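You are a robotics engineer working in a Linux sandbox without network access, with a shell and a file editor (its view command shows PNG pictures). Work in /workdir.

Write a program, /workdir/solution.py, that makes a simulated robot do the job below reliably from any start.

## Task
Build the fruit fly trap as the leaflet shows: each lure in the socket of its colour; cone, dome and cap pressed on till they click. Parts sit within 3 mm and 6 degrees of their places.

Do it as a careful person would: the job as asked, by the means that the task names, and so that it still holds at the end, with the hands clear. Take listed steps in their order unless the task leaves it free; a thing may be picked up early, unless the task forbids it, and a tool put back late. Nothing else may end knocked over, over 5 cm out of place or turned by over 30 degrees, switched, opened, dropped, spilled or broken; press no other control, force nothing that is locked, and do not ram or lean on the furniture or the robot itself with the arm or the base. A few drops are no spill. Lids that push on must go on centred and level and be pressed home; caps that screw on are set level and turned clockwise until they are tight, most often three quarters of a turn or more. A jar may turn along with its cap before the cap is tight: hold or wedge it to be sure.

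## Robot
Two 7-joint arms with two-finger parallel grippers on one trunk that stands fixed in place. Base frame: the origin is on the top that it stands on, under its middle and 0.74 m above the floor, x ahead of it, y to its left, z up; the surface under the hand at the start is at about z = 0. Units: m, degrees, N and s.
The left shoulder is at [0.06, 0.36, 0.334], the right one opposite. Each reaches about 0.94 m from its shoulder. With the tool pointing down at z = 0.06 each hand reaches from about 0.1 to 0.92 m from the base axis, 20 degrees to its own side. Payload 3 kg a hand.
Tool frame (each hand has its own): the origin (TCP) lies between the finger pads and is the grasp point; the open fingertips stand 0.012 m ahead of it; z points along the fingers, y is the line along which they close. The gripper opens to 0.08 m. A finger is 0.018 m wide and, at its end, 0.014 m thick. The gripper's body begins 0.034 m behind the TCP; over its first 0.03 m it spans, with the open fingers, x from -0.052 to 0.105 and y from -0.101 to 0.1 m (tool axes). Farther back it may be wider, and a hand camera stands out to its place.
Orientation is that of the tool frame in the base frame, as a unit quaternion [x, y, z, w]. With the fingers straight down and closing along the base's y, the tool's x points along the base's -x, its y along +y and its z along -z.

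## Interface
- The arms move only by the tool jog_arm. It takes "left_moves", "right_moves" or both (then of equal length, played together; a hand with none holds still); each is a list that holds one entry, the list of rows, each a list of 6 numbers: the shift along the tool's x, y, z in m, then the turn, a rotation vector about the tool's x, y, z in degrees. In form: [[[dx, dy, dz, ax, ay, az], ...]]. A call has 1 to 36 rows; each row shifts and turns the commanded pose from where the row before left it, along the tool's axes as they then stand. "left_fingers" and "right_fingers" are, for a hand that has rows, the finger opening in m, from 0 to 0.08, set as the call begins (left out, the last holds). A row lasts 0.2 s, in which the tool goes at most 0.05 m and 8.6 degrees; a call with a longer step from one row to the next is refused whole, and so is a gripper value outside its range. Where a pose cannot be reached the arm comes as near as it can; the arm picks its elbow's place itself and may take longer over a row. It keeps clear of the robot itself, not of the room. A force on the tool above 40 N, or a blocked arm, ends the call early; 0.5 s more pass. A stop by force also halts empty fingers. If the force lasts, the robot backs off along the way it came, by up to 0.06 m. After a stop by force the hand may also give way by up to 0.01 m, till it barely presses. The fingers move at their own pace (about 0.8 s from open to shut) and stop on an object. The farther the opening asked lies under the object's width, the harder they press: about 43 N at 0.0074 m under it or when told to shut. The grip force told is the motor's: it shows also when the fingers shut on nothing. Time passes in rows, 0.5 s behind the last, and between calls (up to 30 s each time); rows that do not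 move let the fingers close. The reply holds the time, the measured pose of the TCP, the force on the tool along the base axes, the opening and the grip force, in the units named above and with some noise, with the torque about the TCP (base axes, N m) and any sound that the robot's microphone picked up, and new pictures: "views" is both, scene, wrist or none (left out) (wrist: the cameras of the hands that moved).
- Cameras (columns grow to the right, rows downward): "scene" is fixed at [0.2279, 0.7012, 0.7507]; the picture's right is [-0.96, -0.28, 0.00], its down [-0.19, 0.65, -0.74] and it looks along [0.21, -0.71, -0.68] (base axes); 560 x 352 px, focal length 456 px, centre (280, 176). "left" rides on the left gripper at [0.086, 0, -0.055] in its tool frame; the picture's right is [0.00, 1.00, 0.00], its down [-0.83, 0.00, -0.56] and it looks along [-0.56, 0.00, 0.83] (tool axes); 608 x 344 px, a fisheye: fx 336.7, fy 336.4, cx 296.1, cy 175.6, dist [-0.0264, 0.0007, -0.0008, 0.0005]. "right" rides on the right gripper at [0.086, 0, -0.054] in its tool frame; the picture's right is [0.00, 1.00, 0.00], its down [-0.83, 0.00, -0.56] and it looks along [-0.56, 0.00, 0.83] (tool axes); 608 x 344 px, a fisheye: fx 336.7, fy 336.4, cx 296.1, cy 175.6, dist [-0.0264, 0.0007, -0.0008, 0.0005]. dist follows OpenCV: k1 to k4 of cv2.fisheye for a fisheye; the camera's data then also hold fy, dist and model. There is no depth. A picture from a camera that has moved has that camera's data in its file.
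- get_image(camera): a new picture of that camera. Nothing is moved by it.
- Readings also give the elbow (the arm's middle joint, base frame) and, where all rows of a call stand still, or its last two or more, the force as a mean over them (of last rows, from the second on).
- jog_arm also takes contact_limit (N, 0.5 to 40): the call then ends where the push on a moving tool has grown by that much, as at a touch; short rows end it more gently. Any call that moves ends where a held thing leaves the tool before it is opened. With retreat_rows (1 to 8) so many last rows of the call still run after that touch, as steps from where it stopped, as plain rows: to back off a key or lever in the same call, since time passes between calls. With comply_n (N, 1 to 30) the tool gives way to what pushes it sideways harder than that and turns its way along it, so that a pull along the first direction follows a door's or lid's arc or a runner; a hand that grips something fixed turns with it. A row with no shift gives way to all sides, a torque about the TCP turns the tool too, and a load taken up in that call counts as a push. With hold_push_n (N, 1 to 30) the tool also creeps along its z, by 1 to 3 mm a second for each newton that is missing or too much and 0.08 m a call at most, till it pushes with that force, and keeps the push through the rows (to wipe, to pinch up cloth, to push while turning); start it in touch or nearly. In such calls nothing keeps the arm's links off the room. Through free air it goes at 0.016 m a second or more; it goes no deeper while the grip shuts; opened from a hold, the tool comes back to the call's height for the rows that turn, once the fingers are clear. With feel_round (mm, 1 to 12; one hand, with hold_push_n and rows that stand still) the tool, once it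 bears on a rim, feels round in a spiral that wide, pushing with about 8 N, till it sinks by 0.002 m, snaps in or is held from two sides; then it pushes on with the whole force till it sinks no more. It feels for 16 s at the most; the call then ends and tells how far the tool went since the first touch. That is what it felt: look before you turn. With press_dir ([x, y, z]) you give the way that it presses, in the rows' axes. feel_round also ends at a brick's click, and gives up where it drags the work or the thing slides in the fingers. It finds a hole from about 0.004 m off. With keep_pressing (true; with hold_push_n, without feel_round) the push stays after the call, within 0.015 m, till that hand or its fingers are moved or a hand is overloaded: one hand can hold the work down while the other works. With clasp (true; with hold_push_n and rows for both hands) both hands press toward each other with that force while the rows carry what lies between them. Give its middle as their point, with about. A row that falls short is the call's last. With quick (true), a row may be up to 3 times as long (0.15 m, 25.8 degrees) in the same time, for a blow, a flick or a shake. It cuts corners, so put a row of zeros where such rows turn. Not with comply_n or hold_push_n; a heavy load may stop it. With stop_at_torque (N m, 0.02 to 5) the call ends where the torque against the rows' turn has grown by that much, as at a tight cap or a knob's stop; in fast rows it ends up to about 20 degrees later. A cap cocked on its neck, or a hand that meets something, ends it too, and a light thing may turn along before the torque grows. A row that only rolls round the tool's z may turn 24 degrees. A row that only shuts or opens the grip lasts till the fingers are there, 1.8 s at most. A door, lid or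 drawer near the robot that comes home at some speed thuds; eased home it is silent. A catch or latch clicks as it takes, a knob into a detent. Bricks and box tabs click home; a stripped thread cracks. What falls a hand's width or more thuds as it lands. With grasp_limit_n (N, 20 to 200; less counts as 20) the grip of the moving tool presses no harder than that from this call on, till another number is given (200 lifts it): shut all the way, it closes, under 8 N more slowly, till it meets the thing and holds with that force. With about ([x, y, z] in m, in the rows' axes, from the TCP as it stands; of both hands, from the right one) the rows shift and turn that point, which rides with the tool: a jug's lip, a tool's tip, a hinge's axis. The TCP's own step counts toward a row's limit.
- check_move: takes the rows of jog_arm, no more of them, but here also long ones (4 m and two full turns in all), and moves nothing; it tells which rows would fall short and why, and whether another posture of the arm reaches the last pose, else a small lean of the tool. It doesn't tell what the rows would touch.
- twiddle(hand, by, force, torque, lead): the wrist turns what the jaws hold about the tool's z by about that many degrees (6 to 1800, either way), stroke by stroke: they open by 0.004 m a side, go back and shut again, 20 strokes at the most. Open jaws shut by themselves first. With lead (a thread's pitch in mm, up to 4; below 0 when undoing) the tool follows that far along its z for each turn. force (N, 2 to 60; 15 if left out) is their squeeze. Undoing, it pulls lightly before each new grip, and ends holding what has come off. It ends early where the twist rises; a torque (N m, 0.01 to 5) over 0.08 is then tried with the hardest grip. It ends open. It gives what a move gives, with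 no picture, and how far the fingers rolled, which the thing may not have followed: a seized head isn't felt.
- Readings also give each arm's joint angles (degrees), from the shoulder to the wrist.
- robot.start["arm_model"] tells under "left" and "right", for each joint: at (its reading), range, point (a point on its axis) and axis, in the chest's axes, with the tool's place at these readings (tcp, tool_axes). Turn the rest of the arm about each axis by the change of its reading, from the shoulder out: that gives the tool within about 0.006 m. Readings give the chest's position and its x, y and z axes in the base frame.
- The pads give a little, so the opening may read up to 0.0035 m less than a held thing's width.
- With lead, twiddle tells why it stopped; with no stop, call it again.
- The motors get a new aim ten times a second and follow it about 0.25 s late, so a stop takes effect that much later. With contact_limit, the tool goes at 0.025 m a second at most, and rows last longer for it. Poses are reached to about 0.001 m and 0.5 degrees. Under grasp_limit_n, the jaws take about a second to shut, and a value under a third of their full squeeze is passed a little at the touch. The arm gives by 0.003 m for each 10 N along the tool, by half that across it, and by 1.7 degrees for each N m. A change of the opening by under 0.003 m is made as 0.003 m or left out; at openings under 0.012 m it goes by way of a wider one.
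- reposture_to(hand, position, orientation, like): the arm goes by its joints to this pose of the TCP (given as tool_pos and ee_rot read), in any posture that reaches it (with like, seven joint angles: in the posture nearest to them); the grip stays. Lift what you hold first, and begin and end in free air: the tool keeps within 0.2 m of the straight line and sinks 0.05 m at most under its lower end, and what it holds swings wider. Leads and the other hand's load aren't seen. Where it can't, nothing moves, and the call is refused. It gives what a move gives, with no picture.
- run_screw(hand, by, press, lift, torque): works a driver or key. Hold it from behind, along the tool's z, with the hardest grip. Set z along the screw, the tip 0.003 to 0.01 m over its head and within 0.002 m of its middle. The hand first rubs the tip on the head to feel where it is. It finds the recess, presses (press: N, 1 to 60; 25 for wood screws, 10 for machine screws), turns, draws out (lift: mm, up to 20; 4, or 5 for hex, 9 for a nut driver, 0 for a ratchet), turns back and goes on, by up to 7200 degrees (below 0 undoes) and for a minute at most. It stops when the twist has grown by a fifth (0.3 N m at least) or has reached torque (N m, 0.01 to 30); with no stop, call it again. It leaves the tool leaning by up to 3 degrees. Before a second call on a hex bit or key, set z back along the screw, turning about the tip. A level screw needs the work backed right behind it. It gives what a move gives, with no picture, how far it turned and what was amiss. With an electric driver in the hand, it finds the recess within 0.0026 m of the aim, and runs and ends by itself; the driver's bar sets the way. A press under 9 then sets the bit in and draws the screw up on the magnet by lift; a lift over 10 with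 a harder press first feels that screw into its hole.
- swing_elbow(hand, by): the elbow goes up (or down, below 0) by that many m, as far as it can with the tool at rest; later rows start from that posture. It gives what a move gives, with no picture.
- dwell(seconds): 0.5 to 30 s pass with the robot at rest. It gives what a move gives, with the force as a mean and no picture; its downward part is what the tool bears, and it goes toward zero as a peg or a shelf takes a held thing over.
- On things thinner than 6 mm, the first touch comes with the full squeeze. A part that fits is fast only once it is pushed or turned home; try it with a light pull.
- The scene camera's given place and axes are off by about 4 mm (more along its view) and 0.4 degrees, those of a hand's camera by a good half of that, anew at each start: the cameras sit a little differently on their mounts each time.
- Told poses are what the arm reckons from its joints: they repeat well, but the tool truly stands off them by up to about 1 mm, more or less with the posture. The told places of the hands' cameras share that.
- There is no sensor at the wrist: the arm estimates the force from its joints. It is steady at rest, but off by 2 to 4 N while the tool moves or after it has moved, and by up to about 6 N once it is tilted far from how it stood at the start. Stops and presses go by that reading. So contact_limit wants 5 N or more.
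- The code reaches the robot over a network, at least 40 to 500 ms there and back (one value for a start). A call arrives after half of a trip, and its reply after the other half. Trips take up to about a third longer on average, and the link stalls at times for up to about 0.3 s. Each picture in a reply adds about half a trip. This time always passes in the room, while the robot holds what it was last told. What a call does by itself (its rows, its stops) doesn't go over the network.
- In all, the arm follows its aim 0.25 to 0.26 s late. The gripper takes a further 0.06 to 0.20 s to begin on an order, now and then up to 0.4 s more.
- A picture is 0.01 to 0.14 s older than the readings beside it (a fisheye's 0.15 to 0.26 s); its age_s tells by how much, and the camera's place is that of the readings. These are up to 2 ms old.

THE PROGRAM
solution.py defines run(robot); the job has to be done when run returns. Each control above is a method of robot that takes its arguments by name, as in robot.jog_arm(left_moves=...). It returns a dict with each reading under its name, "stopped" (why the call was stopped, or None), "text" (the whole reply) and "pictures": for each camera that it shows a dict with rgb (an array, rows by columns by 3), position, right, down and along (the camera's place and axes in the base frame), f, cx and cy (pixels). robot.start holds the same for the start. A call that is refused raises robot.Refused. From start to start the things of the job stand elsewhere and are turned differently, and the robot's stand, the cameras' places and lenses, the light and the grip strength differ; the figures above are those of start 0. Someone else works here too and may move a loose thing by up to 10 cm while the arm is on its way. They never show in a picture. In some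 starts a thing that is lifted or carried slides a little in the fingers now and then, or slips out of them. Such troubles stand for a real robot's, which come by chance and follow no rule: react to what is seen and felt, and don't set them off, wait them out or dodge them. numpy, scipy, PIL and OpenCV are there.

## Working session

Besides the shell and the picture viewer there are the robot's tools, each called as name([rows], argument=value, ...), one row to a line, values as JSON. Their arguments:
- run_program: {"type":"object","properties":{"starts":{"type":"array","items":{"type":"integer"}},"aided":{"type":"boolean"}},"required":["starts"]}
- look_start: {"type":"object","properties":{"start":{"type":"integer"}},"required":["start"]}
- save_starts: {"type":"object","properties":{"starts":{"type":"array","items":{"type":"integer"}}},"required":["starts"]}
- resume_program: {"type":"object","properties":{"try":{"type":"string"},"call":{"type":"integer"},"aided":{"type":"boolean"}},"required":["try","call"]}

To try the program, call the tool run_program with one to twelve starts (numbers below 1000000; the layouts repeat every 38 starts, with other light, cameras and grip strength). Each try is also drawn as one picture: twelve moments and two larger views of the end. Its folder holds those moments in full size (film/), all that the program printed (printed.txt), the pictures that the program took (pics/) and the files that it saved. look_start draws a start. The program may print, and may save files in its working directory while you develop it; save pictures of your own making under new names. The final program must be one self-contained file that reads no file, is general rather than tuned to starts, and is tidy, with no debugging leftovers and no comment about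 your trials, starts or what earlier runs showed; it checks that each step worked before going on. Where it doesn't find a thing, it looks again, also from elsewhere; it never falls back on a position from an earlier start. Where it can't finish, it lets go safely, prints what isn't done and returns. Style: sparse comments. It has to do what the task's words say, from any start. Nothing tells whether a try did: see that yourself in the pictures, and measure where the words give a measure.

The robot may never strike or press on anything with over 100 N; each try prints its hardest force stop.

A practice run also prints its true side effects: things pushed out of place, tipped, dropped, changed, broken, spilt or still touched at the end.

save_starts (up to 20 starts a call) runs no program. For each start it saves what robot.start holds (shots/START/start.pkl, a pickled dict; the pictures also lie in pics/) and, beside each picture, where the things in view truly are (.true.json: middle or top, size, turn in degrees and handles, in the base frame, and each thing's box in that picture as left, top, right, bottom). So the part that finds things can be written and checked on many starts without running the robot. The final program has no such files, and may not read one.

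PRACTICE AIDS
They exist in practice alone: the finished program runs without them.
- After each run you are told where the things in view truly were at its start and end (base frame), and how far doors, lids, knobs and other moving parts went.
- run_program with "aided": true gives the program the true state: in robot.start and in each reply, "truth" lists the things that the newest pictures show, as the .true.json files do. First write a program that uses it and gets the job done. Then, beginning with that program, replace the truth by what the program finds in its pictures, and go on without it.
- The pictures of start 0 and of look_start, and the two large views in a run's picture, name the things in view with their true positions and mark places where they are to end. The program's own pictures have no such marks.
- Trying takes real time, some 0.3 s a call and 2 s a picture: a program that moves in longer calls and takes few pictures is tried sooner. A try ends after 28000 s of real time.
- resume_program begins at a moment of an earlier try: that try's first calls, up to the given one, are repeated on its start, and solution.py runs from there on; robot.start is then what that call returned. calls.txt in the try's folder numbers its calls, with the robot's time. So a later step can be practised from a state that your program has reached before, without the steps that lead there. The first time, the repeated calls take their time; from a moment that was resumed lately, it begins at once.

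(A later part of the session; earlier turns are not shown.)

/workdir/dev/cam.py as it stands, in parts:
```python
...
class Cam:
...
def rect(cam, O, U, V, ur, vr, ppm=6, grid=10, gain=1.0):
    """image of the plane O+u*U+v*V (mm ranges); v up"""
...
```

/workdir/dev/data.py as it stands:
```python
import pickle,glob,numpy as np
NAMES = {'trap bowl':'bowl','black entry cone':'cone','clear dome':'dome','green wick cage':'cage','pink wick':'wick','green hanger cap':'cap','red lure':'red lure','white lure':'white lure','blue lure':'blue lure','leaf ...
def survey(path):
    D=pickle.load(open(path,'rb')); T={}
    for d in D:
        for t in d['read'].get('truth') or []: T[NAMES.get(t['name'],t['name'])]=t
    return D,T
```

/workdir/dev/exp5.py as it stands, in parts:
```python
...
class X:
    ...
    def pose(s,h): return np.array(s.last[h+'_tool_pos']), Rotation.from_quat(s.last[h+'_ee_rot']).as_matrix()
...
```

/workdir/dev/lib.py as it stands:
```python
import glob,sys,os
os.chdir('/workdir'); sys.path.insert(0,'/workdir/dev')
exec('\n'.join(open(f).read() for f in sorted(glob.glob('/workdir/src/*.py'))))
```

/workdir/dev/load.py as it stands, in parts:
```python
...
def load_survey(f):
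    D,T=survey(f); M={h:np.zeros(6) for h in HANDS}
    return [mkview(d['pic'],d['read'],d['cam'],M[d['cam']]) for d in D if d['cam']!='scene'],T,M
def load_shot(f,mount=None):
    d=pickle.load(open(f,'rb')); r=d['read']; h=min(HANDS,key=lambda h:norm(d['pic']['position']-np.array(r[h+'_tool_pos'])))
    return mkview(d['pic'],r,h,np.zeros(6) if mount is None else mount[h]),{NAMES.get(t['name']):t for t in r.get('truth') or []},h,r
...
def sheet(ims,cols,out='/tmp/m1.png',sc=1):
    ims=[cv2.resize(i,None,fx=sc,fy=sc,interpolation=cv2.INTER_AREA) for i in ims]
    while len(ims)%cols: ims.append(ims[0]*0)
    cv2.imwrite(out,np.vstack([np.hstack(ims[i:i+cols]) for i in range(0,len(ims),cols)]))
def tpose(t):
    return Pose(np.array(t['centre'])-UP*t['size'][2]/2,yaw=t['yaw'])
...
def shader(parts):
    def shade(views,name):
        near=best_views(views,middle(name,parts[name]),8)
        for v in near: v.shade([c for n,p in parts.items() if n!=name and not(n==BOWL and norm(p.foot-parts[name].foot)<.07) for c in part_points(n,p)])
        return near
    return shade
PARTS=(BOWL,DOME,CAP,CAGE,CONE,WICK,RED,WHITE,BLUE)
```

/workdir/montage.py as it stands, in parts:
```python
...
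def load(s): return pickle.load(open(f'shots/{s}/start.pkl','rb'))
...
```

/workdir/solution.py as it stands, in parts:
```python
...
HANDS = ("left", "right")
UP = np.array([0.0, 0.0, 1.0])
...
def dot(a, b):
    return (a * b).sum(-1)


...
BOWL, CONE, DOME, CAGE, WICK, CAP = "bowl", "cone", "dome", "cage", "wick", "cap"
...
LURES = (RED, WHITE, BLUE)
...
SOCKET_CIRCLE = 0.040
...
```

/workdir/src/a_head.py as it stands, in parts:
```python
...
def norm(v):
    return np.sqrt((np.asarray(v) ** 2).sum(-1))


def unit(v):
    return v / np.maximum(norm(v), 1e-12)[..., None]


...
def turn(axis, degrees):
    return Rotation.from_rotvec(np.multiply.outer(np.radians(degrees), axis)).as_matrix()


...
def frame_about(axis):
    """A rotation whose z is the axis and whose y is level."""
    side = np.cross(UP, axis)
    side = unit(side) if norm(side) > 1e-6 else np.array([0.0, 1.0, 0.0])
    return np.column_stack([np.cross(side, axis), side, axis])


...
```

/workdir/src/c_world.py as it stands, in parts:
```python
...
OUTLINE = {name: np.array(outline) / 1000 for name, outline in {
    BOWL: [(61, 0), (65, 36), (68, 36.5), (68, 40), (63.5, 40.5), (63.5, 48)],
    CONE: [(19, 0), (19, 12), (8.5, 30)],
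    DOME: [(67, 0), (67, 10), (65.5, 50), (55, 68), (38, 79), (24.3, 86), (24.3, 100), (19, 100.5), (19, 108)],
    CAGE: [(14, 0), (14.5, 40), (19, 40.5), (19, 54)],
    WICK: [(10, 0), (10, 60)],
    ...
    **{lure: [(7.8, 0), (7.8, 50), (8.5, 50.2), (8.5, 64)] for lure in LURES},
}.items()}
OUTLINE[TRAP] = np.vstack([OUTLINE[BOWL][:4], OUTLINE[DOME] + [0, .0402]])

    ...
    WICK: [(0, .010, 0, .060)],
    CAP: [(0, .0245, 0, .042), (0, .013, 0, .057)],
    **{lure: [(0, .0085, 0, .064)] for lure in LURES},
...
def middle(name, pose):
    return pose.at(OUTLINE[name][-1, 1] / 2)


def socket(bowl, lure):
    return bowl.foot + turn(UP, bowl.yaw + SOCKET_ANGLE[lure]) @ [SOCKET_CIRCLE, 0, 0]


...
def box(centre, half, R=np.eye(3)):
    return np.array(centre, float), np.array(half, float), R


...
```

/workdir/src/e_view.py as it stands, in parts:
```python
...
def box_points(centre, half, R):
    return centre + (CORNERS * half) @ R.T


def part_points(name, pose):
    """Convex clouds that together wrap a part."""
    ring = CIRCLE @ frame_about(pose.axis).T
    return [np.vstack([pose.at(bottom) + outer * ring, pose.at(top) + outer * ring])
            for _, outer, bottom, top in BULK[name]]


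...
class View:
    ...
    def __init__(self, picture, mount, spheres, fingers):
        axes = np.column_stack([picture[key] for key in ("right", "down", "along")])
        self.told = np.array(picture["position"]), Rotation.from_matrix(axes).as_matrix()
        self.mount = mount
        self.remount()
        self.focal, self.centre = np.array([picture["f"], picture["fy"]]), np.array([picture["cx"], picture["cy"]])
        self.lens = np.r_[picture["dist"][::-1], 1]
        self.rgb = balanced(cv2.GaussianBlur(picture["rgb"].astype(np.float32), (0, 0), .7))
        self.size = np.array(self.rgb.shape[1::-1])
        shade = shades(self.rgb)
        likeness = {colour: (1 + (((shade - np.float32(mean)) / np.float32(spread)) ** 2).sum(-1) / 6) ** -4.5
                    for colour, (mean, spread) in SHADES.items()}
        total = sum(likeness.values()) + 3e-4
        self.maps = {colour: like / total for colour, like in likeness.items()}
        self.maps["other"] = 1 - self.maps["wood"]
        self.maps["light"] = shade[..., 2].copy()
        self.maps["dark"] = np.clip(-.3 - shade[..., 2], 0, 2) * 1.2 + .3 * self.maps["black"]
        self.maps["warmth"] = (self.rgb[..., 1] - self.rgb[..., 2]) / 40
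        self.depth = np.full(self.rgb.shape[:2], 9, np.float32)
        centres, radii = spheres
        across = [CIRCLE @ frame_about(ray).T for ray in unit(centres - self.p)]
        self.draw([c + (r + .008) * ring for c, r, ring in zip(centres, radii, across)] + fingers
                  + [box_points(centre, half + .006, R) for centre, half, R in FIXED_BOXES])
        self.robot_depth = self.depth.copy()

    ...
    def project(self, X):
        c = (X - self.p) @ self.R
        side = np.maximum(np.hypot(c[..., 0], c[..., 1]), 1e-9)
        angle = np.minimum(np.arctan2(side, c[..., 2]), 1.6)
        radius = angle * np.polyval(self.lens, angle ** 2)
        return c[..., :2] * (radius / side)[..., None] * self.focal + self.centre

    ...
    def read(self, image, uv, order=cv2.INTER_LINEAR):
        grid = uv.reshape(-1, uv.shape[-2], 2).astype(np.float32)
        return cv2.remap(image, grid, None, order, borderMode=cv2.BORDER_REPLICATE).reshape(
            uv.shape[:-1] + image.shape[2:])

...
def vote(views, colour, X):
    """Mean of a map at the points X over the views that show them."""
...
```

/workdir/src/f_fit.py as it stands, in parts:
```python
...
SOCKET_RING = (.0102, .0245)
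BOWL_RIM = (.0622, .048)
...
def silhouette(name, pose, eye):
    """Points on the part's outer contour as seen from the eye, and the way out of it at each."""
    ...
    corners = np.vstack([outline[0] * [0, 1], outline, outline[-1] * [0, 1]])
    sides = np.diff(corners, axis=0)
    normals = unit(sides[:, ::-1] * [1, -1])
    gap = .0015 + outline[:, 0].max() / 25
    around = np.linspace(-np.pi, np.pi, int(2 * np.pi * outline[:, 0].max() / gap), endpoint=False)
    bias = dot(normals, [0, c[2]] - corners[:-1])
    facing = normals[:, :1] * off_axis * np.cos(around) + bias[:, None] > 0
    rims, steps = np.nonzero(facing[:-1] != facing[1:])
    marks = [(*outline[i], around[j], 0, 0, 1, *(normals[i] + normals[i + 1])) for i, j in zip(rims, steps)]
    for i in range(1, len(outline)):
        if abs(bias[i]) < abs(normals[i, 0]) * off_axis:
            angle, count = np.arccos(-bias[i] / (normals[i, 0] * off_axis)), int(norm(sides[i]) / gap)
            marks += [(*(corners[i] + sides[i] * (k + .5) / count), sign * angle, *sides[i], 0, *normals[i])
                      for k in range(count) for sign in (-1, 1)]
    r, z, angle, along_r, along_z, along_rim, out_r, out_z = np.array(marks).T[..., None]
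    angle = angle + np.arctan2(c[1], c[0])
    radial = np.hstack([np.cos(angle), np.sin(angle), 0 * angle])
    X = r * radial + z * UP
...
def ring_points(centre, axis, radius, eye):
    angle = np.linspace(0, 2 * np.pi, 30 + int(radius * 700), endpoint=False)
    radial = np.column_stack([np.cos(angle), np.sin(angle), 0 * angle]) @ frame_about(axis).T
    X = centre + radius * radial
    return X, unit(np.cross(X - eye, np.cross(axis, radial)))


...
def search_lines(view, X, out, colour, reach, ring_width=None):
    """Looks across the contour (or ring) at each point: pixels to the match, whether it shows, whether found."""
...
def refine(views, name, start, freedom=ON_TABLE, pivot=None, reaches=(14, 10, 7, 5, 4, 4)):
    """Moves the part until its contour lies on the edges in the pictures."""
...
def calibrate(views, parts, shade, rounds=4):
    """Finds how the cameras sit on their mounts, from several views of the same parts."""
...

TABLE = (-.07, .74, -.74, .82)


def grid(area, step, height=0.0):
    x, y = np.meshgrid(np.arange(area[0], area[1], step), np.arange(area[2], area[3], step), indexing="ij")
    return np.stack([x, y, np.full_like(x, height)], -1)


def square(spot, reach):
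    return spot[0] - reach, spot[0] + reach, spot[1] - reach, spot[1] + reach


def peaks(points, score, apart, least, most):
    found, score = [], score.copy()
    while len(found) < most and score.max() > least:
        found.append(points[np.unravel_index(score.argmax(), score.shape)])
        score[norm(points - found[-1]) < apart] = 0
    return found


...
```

View /tmp/m1.png

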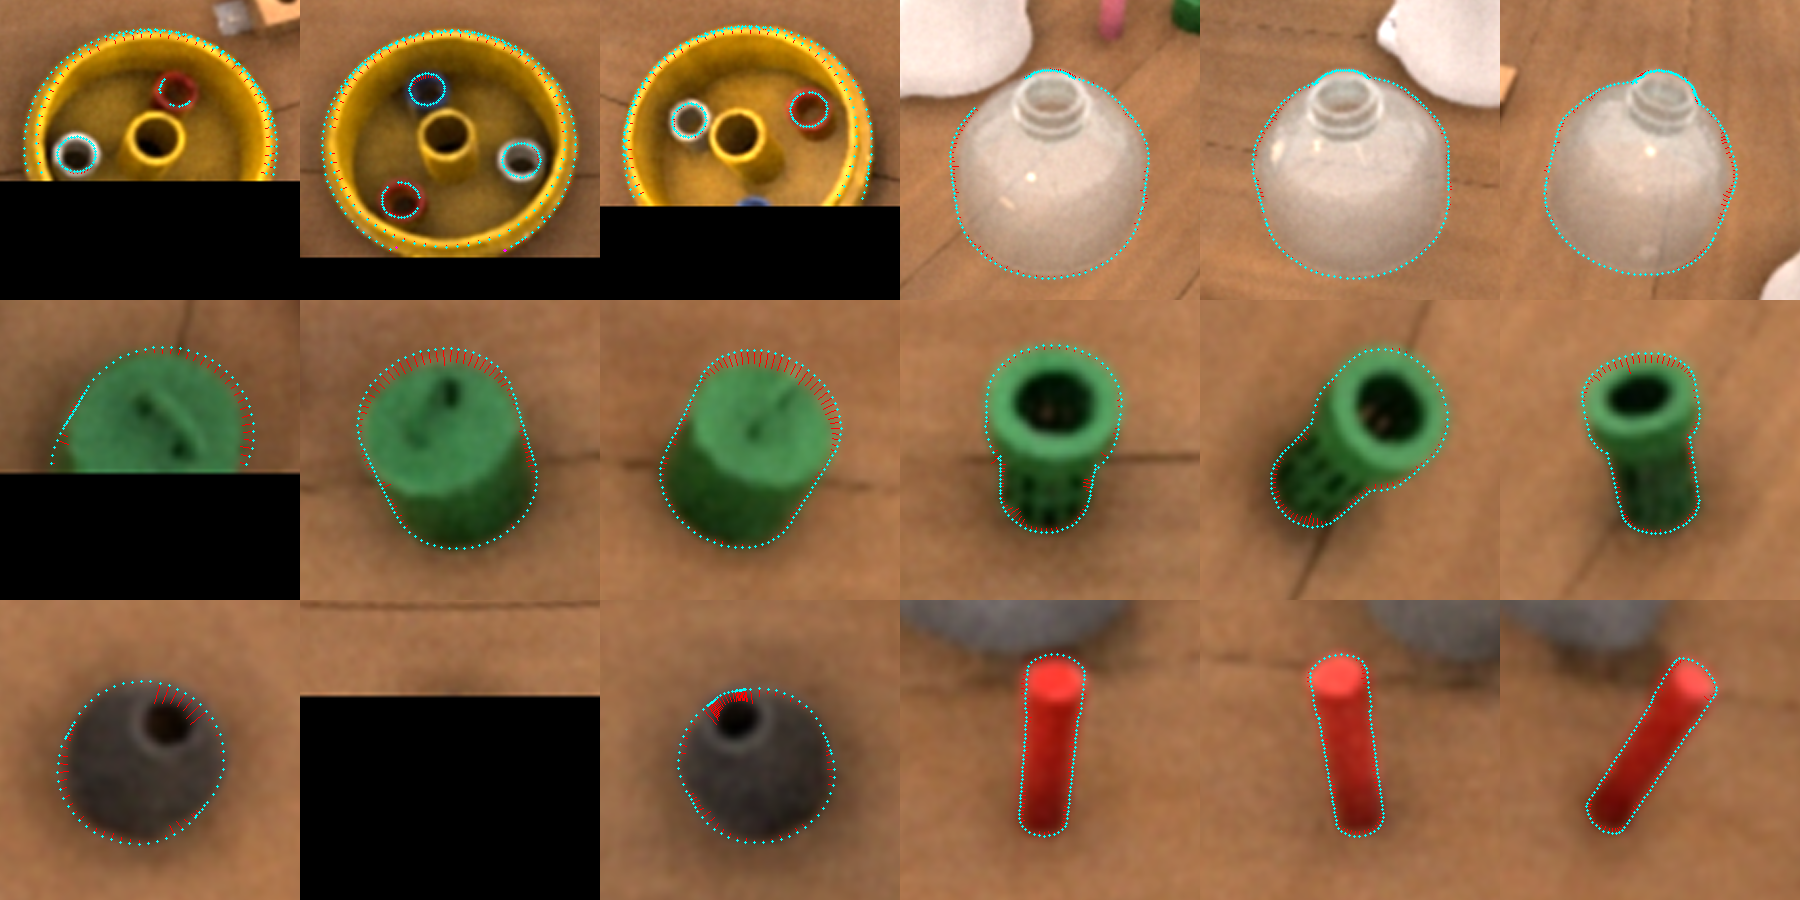

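```bash
cd /workdir; python - <<'E'
s=open('src/e_view.py').read()
s=s.replace('''np.clip(-.3 - shade[..., 2], 0, 2) * 1.2 + .3 * self.maps["black"]''','''np.maximum(np.clip(-1.5 - 2 * shade[..., 2], 0, 1), self.maps["black"])''')
open('src/e_view.py','w').write(s)
s=open('src/f_fit.py').read()
s=s.replace('''*(normals[i] + normals[i + 1])) for i, j in zip(rims, steps)]''','''*(normals[i] + normals[i + 1]))
             for i, j in zip(rims, steps) if j % round(outline[:, 0].max() / outline[i, 0]) == 0]''')
open('src/f_fit.py','w').write(s)
E
cat > dev/shape.py <<'E'
exec(open('/workdir/dev/load.py').read())
from scipy.optimize import least_squares
# each set: views, parts(dict), mounts ; close-ups are their own sets sharing the start's mounts
def slim(v):
    for k in list(v.maps): v.maps[k]=v.maps[k].astype(np.float32)
    return v
PAR={BOWL:(lambda a:[(a[0],0),(a[1],a[2]-.3),(a[3],a[2]),(a[3],40),(a[4],40.3),(a[4],48)],[61,65,36.5,68,63]),
 CONE:(lambda a:[(a[0],0),(a[1],a[2]),(a[3],a[4])],[19,19,12,8.5,30]),
 DOME:(lambda a:[(a[0],0),(a[1],10),(a[2],50),(a[3],60),(a[4],68),(a[5],79),(24.3,a[6]),(24.3,a[7]),(a[8],a[7]+.3),(a[8],108)],[67,67,65.5,61,55,38,86,100,19]),
 CAGE:(lambda a:[(a[0],0),(a[1],a[2]),(a[3],a[2]+.3),(a[3],a[4]),(a[5],54)],[14,14.5,40,19,52,18.5]),
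 WICK:(lambda a:[(a[0],0),(a[0],a[1])],[10,60]),
 CAP:(lambda a:[(a[0],0),(a[1],a[2]),(a[3],a[4])],[24.5,24.5,34,23,36]),
 'lure':(lambda a:[(a[0],0),(a[0],a[1]),(a[2],a[1]+.2),(a[2],a[3])],[7.8,50,8.5,64])}
def setshape(k,a):
    for n in (LURES if k=='lure' else [k]): OUTLINE[n]=np.array(PAR[k][0](a))/1000
def sdf(rz,o):
    C=np.vstack([o[0]*[0,1],o,o[-1]*[0,1]]); d=np.diff(C,axis=0); t=np.clip(((rz[...,None,:]-C[:-1])*d).sum(-1)/(d*d).sum(-1),0,1)
    dist=norm(rz[...,None,:]-C[:-1]-t[...,None]*d).min(-1); ins=rz[...,0]<np.interp(rz[...,1],o[:,1],o[:,0],0,0)
    return np.where(ins,-dist,dist)
def collect(store,v,n,pose):
    X,out=silhouette(n,pose,v.p); off,sh,hit=search_lines(v,X,out,COLOUR[n],5); k=sh&hit; px=norm(X-v.p)/v.focal[0]
    E=(X+(px*off)[:,None]*out)[k]; F=frame_about(pose.axis); L=(E[:,None]+unit(E-v.p)[:,None]*(np.linspace(-1,1,21)**3*.02)[:,None]-pose.foot)@F
    store.setdefault('lure' if n in LURES else n,[]).append((np.stack([norm(L[...,:2]),L[...,2]],-1),px[k]))
    if n==BOWL:
        for key,cs,(r,z),col,w in [('sock',[socket(pose,l) for l in LURES],SOCKET_RING,[COLOUR[l] for l in LURES],.003),('rim',[pose.foot],BOWL_RIM,['warmth'],.0025)]:
            for c,co in zip(cs,col):
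                X,out=ring_points(c+z*UP,UP,r,v.p); off,sh,hit=search_lines(v,X,out,co,5,w); k=sh&hit; px=norm(X-v.p)/v.focal[0]
                J=np.c_[dot(out,unit((X-c)*[1,1,0])),out[:,2],out@unit((c-pose.foot)+1e-9*UP)*(key=='sock')]
                store.setdefault(key,[]).append(np.c_[J/px[:,None],off][k])
A={k:np.array(v[1],float) for k,v in PAR.items()}
for k in A: setshape(k,A[k])
def sets():
    for f in sorted(glob.glob('runs/008_*/survey.pkl'))[::2]:
        V,T,M=load_survey(f); P={n:tpose(T[n]) for n in PARTS if T[n]['tilt']<5}; P=calibrate(V,P,shader(P),5); P=calibrate(V,P,shader(P),2)
        for n in P:
            for v in shader(P)(V,n)[:3]: yield v,n,P[n]
    for s,dirs in ((7,['006_start7','007_start7']),(22,['006_start22']),(24,['006_start24'])):
        M={h:np.zeros(6) for h in HANDS}; G={}
        for f in [f for d in dirs for f in sorted(glob.glob(f'runs/{d}/*.pkl')) if f[:-4].split('_')[-1] in('hover','hover2','done','over')]:
            v,T,h,r=load_shot(f,M); held=f.split('/')[-1].split('_')[0] if 'over' in f.split('_')[-1][:4] else None
            P={n:tpose(T[n]) for n in PARTS if n in T and T[n]['tilt']<3}
            v.P=P
            for n in P:
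                if n==held or P[n].foot[2]>.002 or norm(P[n].foot-v.p)>.33 or (n==BOWL and DOME in P and P[DOME].foot[2]>.02): continue
                G.setdefault((n,tuple(T[n]['centre'])),[]).append(v)
        P={}; 
        for i,((n,c),vs) in enumerate(G.items()):
            key=n+'#%d'%i; OUTLINE[key]=OUTLINE[n]; P[key]=vs[0].P[n]
        GV=dict(zip(P,G.values()))
        def sh(views,key):
            n=key.split('#')[0]
            for v in GV[key]: v.shade([c for m,p in v.P.items() if m!=n and m!=BOWL for c in part_points(m,p)])
            return GV[key]
        global match
        m0=match; match=lambda v,n,p,r: m0(v,n.split('#')[0],p,r)
        allv=list({id(v):v for vs in GV.values() for v in vs}.values()); P0=dict(P)
        P=calibrate(allv,P,sh,5); P=calibrate(allv,P,sh,2); match=m0
        print(s,{h:(M[h]*1000).round(1) for h in M},' '.join('%s %s'%(k[:4],((P[k].foot-P0[k].foot)[:2]*1000).round(1)) for k in P))
        for key in P:
            for v in sh(None,key): yield v,key.split('#')[0],P[key]
for it in range(int(sys.argv[1])):
    store={}
    for v,n,p in sets(): collect(store,v,n,p)
    for k in A:
        rz=np.vstack([s[0] for s in store[k]]); px=np.concatenate([s[1] for s in store[k]]); sel=np.random.default_rng(0).permutation(len(px))[:2500]; rz,px=rz[sel],px[sel]; a0=np.array(PAR[k][1])
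        f=lambda a:np.r_[sdf(rz,np.array(PAR[k][0](a))/1000).min(1)/px,(a-a0)*.3]
        r=least_squares(f,A[k],loss='cauchy',f_scale=.7,diff_step=1e-3,max_nfev=15); A[k]=r.x; setshape(k,A[k]); print(k,len(px),r.x.round(2),'med %.2f'%np.median(np.abs(r.fun)))
    for k in ('sock','rim'):
        Z=np.vstack(store[k]); r=least_squares(lambda a:np.r_[Z[:,:3]@a/1000-Z[:,3],a*.01],np.zeros(3),loss='cauchy',f_scale=.7); d=r.x/1000
        if k=='sock': SOCKET_RING=(SOCKET_RING[0]+d[0],SOCKET_RING[1]+d[1]); SOCKET_CIRCLE+=d[2]
        else: BOWL_RIM=(BOWL_RIM[0]+d[0],BOWL_RIM[1]+d[1])
        print(k,len(Z),np.round(SOCKET_RING,5),round(SOCKET_CIRCLE,5),np.round(BOWL_RIM,5),'med %.2f'%np.median(np.abs(r.fun)))
E
time python dev/shape.py 3 | tail -24
```

```text
24 {'left': array([0., 0., 0., 0., 0., 0.]), 'right': array([-0.4, -0.9,  0.6, -1.3,  1.6, -0.7])} bowl [0.7 0.1] red  [-0.3  1.1] blue [0.1 0.6] bowl [-0.1  0.8] dome [-0.5  0. ] cap# [0.5 0.3] cage [0. 0.] cone [0.3 0.9] wick [0. 0.] whit [-0.1  0.5] bowl [0.3 0.4]
bowl 2500 [61.74 67.25 39.93 69.58 62.31] med 0.19
cone 1494 [18.73 18.6   9.8   7.59 32.28] med 0.48
dome 2500 [   148.05  -5639.07    100.19 -10365.56    854.53 -15110.49     86.
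    100.51     20.37] med 0.06
cage 1450 [13.02 14.02 40.49 18.3  59.1  19.92] med 0.24
wick 2500 [10.18 59.77] med 0.33
cap 1089 [23.93 23.96 35.73 31.82 33.8 ] med 0.29
lure 2500 [ 7.63 51.51  8.73 63.72] med 0.42
sock 2862 [0.01015 0.02358] 0.03988 [0.06077 0.04721] med 0.47
rim 2089 [0.01015 0.02358] 0.03988 [0.06075 0.04699] med 0.50
7 {'left': array([ 0.7,  2.5, -5.9, -0.2,  0.4, -2.8]), 'right': array([ 1. ,  3.6,  2.4,  2.1,  0.8, -2.2])} bowl [ 0.1 -0.2] dome [-1.5 -1. ] wick [-0.5  1. ] blue [-0.   1.4] bowl [-0.4  0.6] red  [0.  0.4] whit [-0.4  0.2] bowl [-0.5  0.2] cone [-0.6 -0.4] cap# [-0.   0.6] cage [1.3 0.7]
22 {'left': array([0., 0., 0., 0., 0., 0.]), 'right': array([ 2.7, -0.1, -0.5, -2. ,  1.3,  2.4])} bowl [-0.7  0.6] whit [0.1 2.4] blue [1.  5.3] bowl [-1.   0.5] cap# [-1.2 -2. ] cone [-0.6  0.2] red  [-0.9  0.2]
24 {'left': array([0., 0., 0., 0., 0., 0.]), 'right': array([-0.4, -1. ,  0.8, -1.3,  1.7, -0.3])} bowl [0.6 0. ] red  [-0.2  1.1] blue [0.2 0.6] bowl [-0.2  0.7] dome [0. 0.] cap# [0.4 0.3] cage [0. 0.] cone [0.2 0.6] wick [0. 0.] whit [-0.1  0.5] bowl [0.3 0.3]
bowl 2500 [61.78 66.95 40.05 71.11 62.01] med 0.14
cone 1455 [18.67 18.58  9.94  7.91 31.83] med 0.49
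dome 144 [   425.52  -3048.94    124.7   -8915.32    881.69 -14120.65     86.
    103.44     20.83] med 0.17
cage 1173 [13.   13.9  40.67 18.25 59.21 19.99] med 0.25
wick 2500 [10.17 59.74] med 0.33
cap 1570 [23.91 23.9  35.74 32.6  33.89] med 0.25
lure 2500 [ 7.66 51.91  8.77 63.56] med 0.42
sock 2860 [0.01015 0.02341] 0.03995 [0.06075 0.04699] med 0.47
rim 2099 [0.01015 0.02341] 0.03995 [0.06077 0.04685] med 0.51<string>:592: RuntimeWarning: divide by zero encountered in scalar remainder

real	2m0.315s
user	2m1.787s
sys	0m2.576s
```

```bash
cd /workdir; python - <<'E'
s=open('dev/shape.py').read()
a=s.index("    E=(X+(px*off)"); b=s.index("    if n==BOWL:")
s=s[:a]+'''    d=X-pose.foot; z=d@pose.axis; rad=d-z[:,None]*pose.axis; rz=np.c_[norm(rad),z]; o=OUTLINE[n]; U=np.linspace(0,len(o)-1,40*(len(o)-1)+1)
    poly=np.c_[np.interp(U,range(len(o)),o[:,0]),np.interp(U,range(len(o)),o[:,1])]; u=U[norm(rz[:,None]-poly).argmin(1)]
    store.setdefault('lure' if n in LURES else n,[]).append(np.c_[u,dot(out,unit(rad))/px,out@pose.axis/px,off,px][k])
'''+s[b:]
a=s.index("        rz=np.vstack([s[0]"); b=s.index("    for k in ('sock','rim')")
s=s[:a]+'''        Z=np.vstack(store[k]); a0=np.array(PAR[k][1]); o0=np.array(PAR[k][0](A[k]))/1000
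        def f(a):
            d=np.array(PAR[k][0](a))/1000-o0; i=range(len(d))
            return np.r_[np.interp(Z[:,0],i,d[:,0])*Z[:,1]+np.interp(Z[:,0],i,d[:,1])*Z[:,2]-Z[:,3],(a-a0)*.1,(a-A[k])*.5]
        r=least_squares(f,A[k],loss='cauchy',f_scale=1.); A[k]=r.x; setshape(k,A[k]); e=r.fun[:len(Z)]; close=Z[:,4]<.0007
        print(k,len(Z),r.x.round(2),'med %.2f'%np.median(np.abs(e)),'close bias %.2f'%np.median(-e[close]),'far bias %.2f'%np.median(-e[~close]))
'''+s[b:]
s=s.replace("(a[3],40),(a[4],40.3),(a[4],48)],[61,65,36.5,68,63]","(a[3],a[5]),(a[4],a[5]+.3),(a[4],48)],[61,65,36.5,68,62,40]")
s=s.replace("[24.5,24.5,34,23,36]","[24,24,33,23,36]")
open('dev/shape.py','w').write(s)
E
sed -i 's/^SOCKET_RING = .*/SOCKET_RING = (.01015, .0235)/; s/^BOWL_RIM = .*/BOWL_RIM = (.0608, .047)/' src/f_fit.py; time python dev/shape.py 4 | tail -12
```

```text
7 {'left': array([ 0.5,  2. , -5.6, -1.6,  1.3, -2.4]), 'right': array([ 1. ,  3.7,  3.1,  3.1,  1.8, -3.1])} bowl [0.2 0.2] dome [-0.3 -1. ] wick [-0.6  1.1] blue [-0.1  1.6] bowl [-0.4  0.6] red  [-0.   0.5] whit [-0.4  0.2] bowl [-0.4  0.4] cone [-0.3  0. ] cap# [0.  0.7] cage [ 1.8 -0.6]
22 {'left': array([0., 0., 0., 0., 0., 0.]), 'right': array([ 2.8, -0.4,  0.7, -2. ,  2. ,  1.1])} bowl [-0.9  0.5] whit [0.1 1.4] blue [0.4 3.3] bowl [-1.1  0.5] cap# [-1.2 -0.3] cone [-1.   0.4] red  [-0.6  0.5]
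24 {'left': array([0., 0., 0., 0., 0., 0.]), 'right': array([-0.5, -1.4,  1.2, -1.8,  2.1,  0.3])} bowl [0.7 0.1] red  [-0.1  1.2] blue [0.2 0.6] bowl [0.1 0.8] dome [0. 0.] cap# [0.3 0.1] cage [0. 0.] cone [0.2 0.2] wick [0. 0.] whit [-0.2  0.5] bowl [0.2 0.4]
bowl 5384 [61.76 68.28 39.43 67.6  61.95 40.21] med 0.37 close bias -0.00 far bias 0.04
cone 1457 [18.39 18.54  9.96  7.76 31.95] med 0.49 close bias 0.19 far bias -0.24
dome 2610 [ 65.75  65.81  64.08  57.61  53.57  45.43  86.   100.25  20.42] med 0.42 close bias -0.02 far bias 0.01
cage 1756 [12.77 14.88 42.15 18.74 53.61 11.91] med 0.31 close bias 0.42 far bias -0.09
wick 2583 [10.12 59.34] med 0.33 close bias 0.09 far bias -0.03
cap 2215 [23.86 24.23 34.53 19.8  38.8 ] med 0.28 close bias 0.26 far bias -0.09
lure 8035 [ 7.62 50.93  8.69 63.23] med 0.45 close bias 0.20 far bias -0.15
sock 2838 [0.01015 0.02301] 0.0399 [0.06079 0.04653] med 0.46
rim 2096 [0.01015 0.02301] 0.0399 [0.06077 0.04637] med 0.48
real	1m58.726s
user	1m56.710s
sys	0m2.524s
```

```bash
cd /workdir; cat > dev/t.py <<'E'
exec(open('/workdir/dev/load.py').read())
from cam import rect,Cam
ims=[]
d=pickle.load(open('runs/005_start0/dome_side.pkl','rb')); p=np.array(d['read']['right_tool_pos'])
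a=rect(Cam(d['pic']),p-[0,0,.1],[-1,0,0],[0,0,1],(-80,80),(-15,120),ppm=5,grid=10,gain=1.3)
M={'left':np.array([ 0.5,2.,-5.6,-1.6,1.3,-2.4])/1000,'right':np.array([1.,3.7,3.1,3.1,1.8,-3.1])/1000}
def side(f,n,ur,vr,ppm):
    v,T,h,r=load_shot(f,M); ft=refine([v],n,tpose(T[n])).pose.foot; v.rgb=np.clip(v.rgb*1.4,0,255).astype(np.uint8)
    u=unit(np.cross(UP,ft-v.p)); return rect(v,ft,u,UP,ur,vr,ppm=ppm,grid=10)
b=side('runs/007_start7/cage_grip.pkl',CAGE,(-30,30),(-25,85),6); c=side('runs/007_start7/cap_grip.pkl',CAP,(-35,35),(-35,75),6)
H=max(x.shape[0] for x in (a,b,c)); cv2.imwrite('/tmp/m1.png',np.hstack([np.pad(x,((0,H-x.shape[0]),(0,0),(0,0))) for x in (a,b,c)]))
E
python dev/t.py
```

```text
(no output)
```

View /tmp/m1.png

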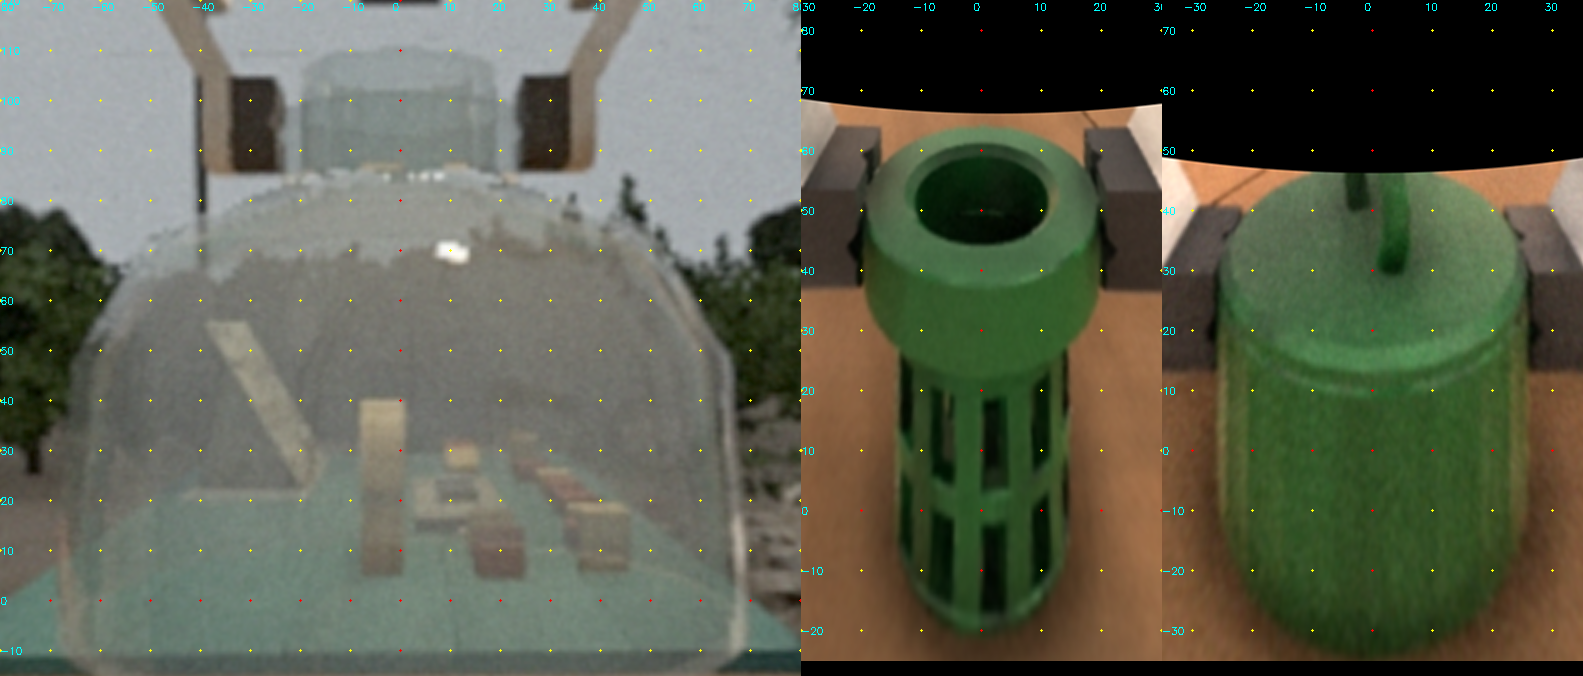

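```bash
cd /workdir; python - <<'E'
s=open('src/c_world.py').read()
a=s.index('    BOWL: [(61, 0)'); b=s.index('}.items()}')
s=s[:a]+'''    BOWL: [(61.8, 0), (68, 39.2), (67.7, 40.2), (62, 40.5), (62, 48)],
    CONE: [(18.6, 0), (18.7, 10.5), (8.7, 30)],
    DOME: [(66, 0), (65.8, 10), (64, 48), (54, 67), (38, 78.5), (23.5, 85), (23.5, 100), (19.5, 100.3), (19.5, 108)],
    CAGE: [(13, 0), (14.2, 39.5), (18.8, 39.8), (18.8, 52.5), (17, 54)],
    WICK: [(10.1, 0), (10.1, 59.5)],
    CAP: [(24, 0), (24.2, 34.5), (22, 36.5)],
    **{lure: [(7.7, 0), (7.7, 50.5), (8.6, 50.7), (8.6, 63.5)] for lure in LURES},
'''+s[b:]
s=s.replace("OUTLINE[BOWL][:4], OUTLINE[DOME] + [0, .0402]","OUTLINE[BOWL][:3], OUTLINE[DOME] + [0, .0404]")
s=s.replace("CAP: [(0, .0245, 0, .042), (0, .013, 0, .057)]","CAP: [(0, .0245, 0, .037), (0, .013, 0, .057)]")
open('src/c_world.py','w').write(s)
s=open('src/f_fit.py').read()
s=s.replace("SOCKET_RING = (.01015, .0235)","SOCKET_RING = (.01015, .0232)").replace("BOWL_RIM = (.0608, .047)","BOWL_RIM = (.0608, .0467)")
s+='''def find_leaflet(views):
    """Boxes for the leaflet's stand, found by its pale foot edge and the bare table before and beside it."""
    step = .005
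    points = grid(TABLE, step, .004)
    pale, wood = (vote(views, colour, points) for colour in ("pale", "wood"))
    offsets = grid(square((0, 0), .2501), step)
    best = (0.0, None, None)
    for heading in np.arange(-45, 46, 1.5):
        back, along, _ = np.moveaxis(offsets @ turn(UP, heading), -1, 0)
        width = np.abs(along) - LEAFLET_HALF_WIDTH
        strips = [(pale, (back > 0) & (back < .025) & (width < 0)), (wood, (back < 0) & (back > -.025) & (width < 0)),
                  (wood, (back > 0) & (back < .03) & (width > 0) & (width < .025))]
        score = np.prod([cv2.filter2D(votes, -1, strip / strip.sum()) for votes, strip in strips], 0)
        spot = np.unravel_index(score.argmax(), score.shape)
        best = max(best, (score[spot], points[spot] * [1, 1, 0], heading), key=lambda b: b[0])
    score, foot, heading = best
    if score < .1:
        return []
    flat = turn(UP, heading)
    face = flat @ turn([0, 1, 0], LEAFLET_LEAN)
    return [box(foot + face @ [.012, 0, .161], [.015, LEAFLET_HALF_WIDTH + .004, .166], face),
            box(foot + flat @ [.15, 0, .045], [.05, LEAFLET_HALF_WIDTH + .004, .045], flat),
            box(foot + flat @ [.175, 0, .11], [.025, LEAFLET_HALF_WIDTH + .004, .11], flat)]


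def find_racks(views, parts):
    """Boxes for the wooden blocks on the table: a dark hole in a top that is lighter than the table."""
    step = .003
    points = grid((.05, .7, -.7, .75), step, RACK_HEIGHT)
    light, wood = (vote(views, colour, points) for colour in ("light", "wood"))
    offsets = grid(square((0, 0), .0361), step)
    radius, forward = norm(offsets), np.abs(offsets[..., 0])
    hole, top, table = radius < .006, (radius > .0125) & (radius < .019), (forward > .027) & (radius < .036)
    hole, top, table, wooden = (cv2.filter2D(votes, -1, zone / zone.sum())
                                for votes, zone in ((light, hole), (light, top), (light, table), (wood, top)))
    score = np.minimum((top - hole) / 3, top - table) * (wooden > .7)
    for name, pose in parts.items():
        score[norm((points - middle(name, pose))[..., :2]) < OUTLINE[name][:, 0].max() + .012] = 0
    return [box(spot * [1, 1, .5], half) for spot in peaks(points, score, .035, .1, 6)
            for half in ([.023, .026, RACK_HEIGHT / 2 + .002], [.013, .045, .002])]


'''
s=s.replace('''TABLE = (-.07, .74, -.74, .82)
''','''TABLE = (-.07, .74, -.74, .82)
LEAFLET_HALF_WIDTH, LEAFLET_LEAN, RACK_HEIGHT = .21, 35, .024
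''')
open('src/f_fit.py','w').write(s)
E
cat > dev/t.py <<'E'
exec(open('/workdir/dev/load.py').read())
import time
ims=[]
for f in sorted(glob.glob('runs/008_*/survey.pkl')):
    V,T,M=load_survey(f); t=time.time(); L=find_leaflet(V); c,h,R=L[0]; foot=c-R@[.012,0,.161]; hd=np.degrees(np.arctan2(-R[0,1],R[1,1]))
    tl=T['leaflet']; e=turn(UP,tl['yaw']+90).T@(foot-np.array(tl['centre']))
    for v in V: v.shade([box_points(*b) for b in L])
    P={n:tpose(T[n]) for n in PARTS}; t1=time.time(); K=find_racks(V,P)
    print(f[9:16],(e[:2]*1000).round(),hd.round(1),tl['yaw']+90,'%.1fs %.1fs'%(t1-t,time.time()-t1),[tuple((b[0][:2]*1000).round().astype(int).tolist()) for b in K[::2]])
    if len(ims)<6:
        for v in (V[3],V[11]):
            im=np.clip(v.rgb[:,:,::-1],0,255).astype(np.uint8)
            for b in L+K: cv2.polylines(im,[cv2.convexHull(v.project(box_points(*b)).round().astype(np.int32))],True,(255,255,0))
            ims.append(im)
sheet(ims,3)
E
python dev/t.py
```

```text
start1/ [-98.  -4.] 6.0 6.0 0.7s 0.3s [(374, -106), (287, 488), (287, 587), (287, 539)]
start15 [-104.   -5.] -0.0 -1.0 0.6s 0.3s [(284, 140), (284, 92), (284, 191), (374, -502)]
start17 [-97.   0.] -9.0 -10.0 0.6s 0.3s [(377, -502), (284, 188), (284, 89), (284, 140)]
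start18 [-101.   -7.] 1.5 0.0 0.6s 0.3s [(326, -301), (236, 341), (236, 389), (236, 290)]
start27 [-97.   4.] -4.5 -5.0 0.6s 0.3s [(284, 587), (284, 539), (284, 488), (374, -106)]
start3/ [-103.   -0.] 10.5 10.0 0.6s 0.3s [(284, 488), (284, 440), (284, 389), (374, -205)]
start31 [-99.  -4.] 1.5 2.0 0.6s 0.3s [(275, -403), (185, 239), (185, 290), (185, 191)]
start34 [-97.  -0.] -4.5 -5.0 0.6s 0.3s [(323, -304), (236, 338), (236, 290), (236, 389)]
start35 [-100.   72.] 7.5 13.0 0.6s 0.3s [(284, 488), (284, 440), (371, -205), (284, 389)]
start4/ [-97.   4.] -1.5 -1.0 0.6s 0.3s [(284, 341), (284, 293), (284, 392), (374, -304)]
start8/ [-101.   -2.] -6.0 -7.0 0.6s 0.3s [(374, -304), (287, 290), (287, 338), (284, 389)]
start9/ [-99.   6.] -3.0 -3.0 0.6s 0.3s [(371, -205), (287, 437), (287, 485), (287, 386)]
```

View /tmp/m1.png

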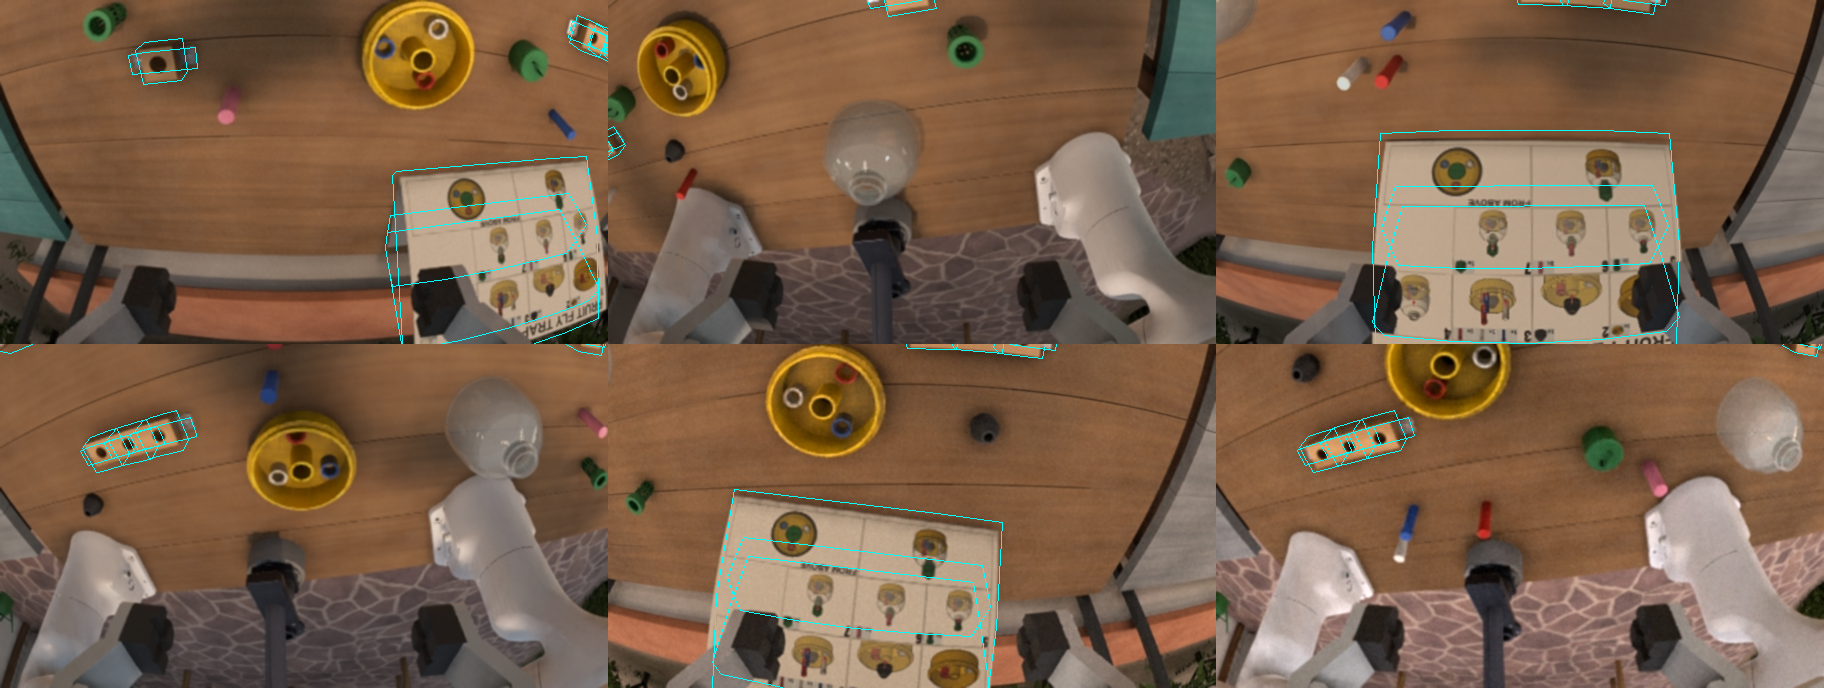

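```bash
cd /workdir; cat > dev/t.py <<'E'
exec(open('/workdir/dev/load.py').read())
V,T,M=load_survey('runs/008_start35/survey.pkl')
pts=grid(TABLE,.004,.004); a=vote(V,'pale',pts); b=vote(V,'wood',pts)
im=cv2.resize((np.dstack([a,a,np.maximum(a,b*.6)])[::-1,::-1]*255).astype(np.uint8),(608,344))
sheet([im]+[np.clip(V[i].rgb[:,:,::-1],0,255).astype(np.uint8) for i in (0,1,2,5,6)],3)
E
python dev/t.py
```

```text
(no output)
```

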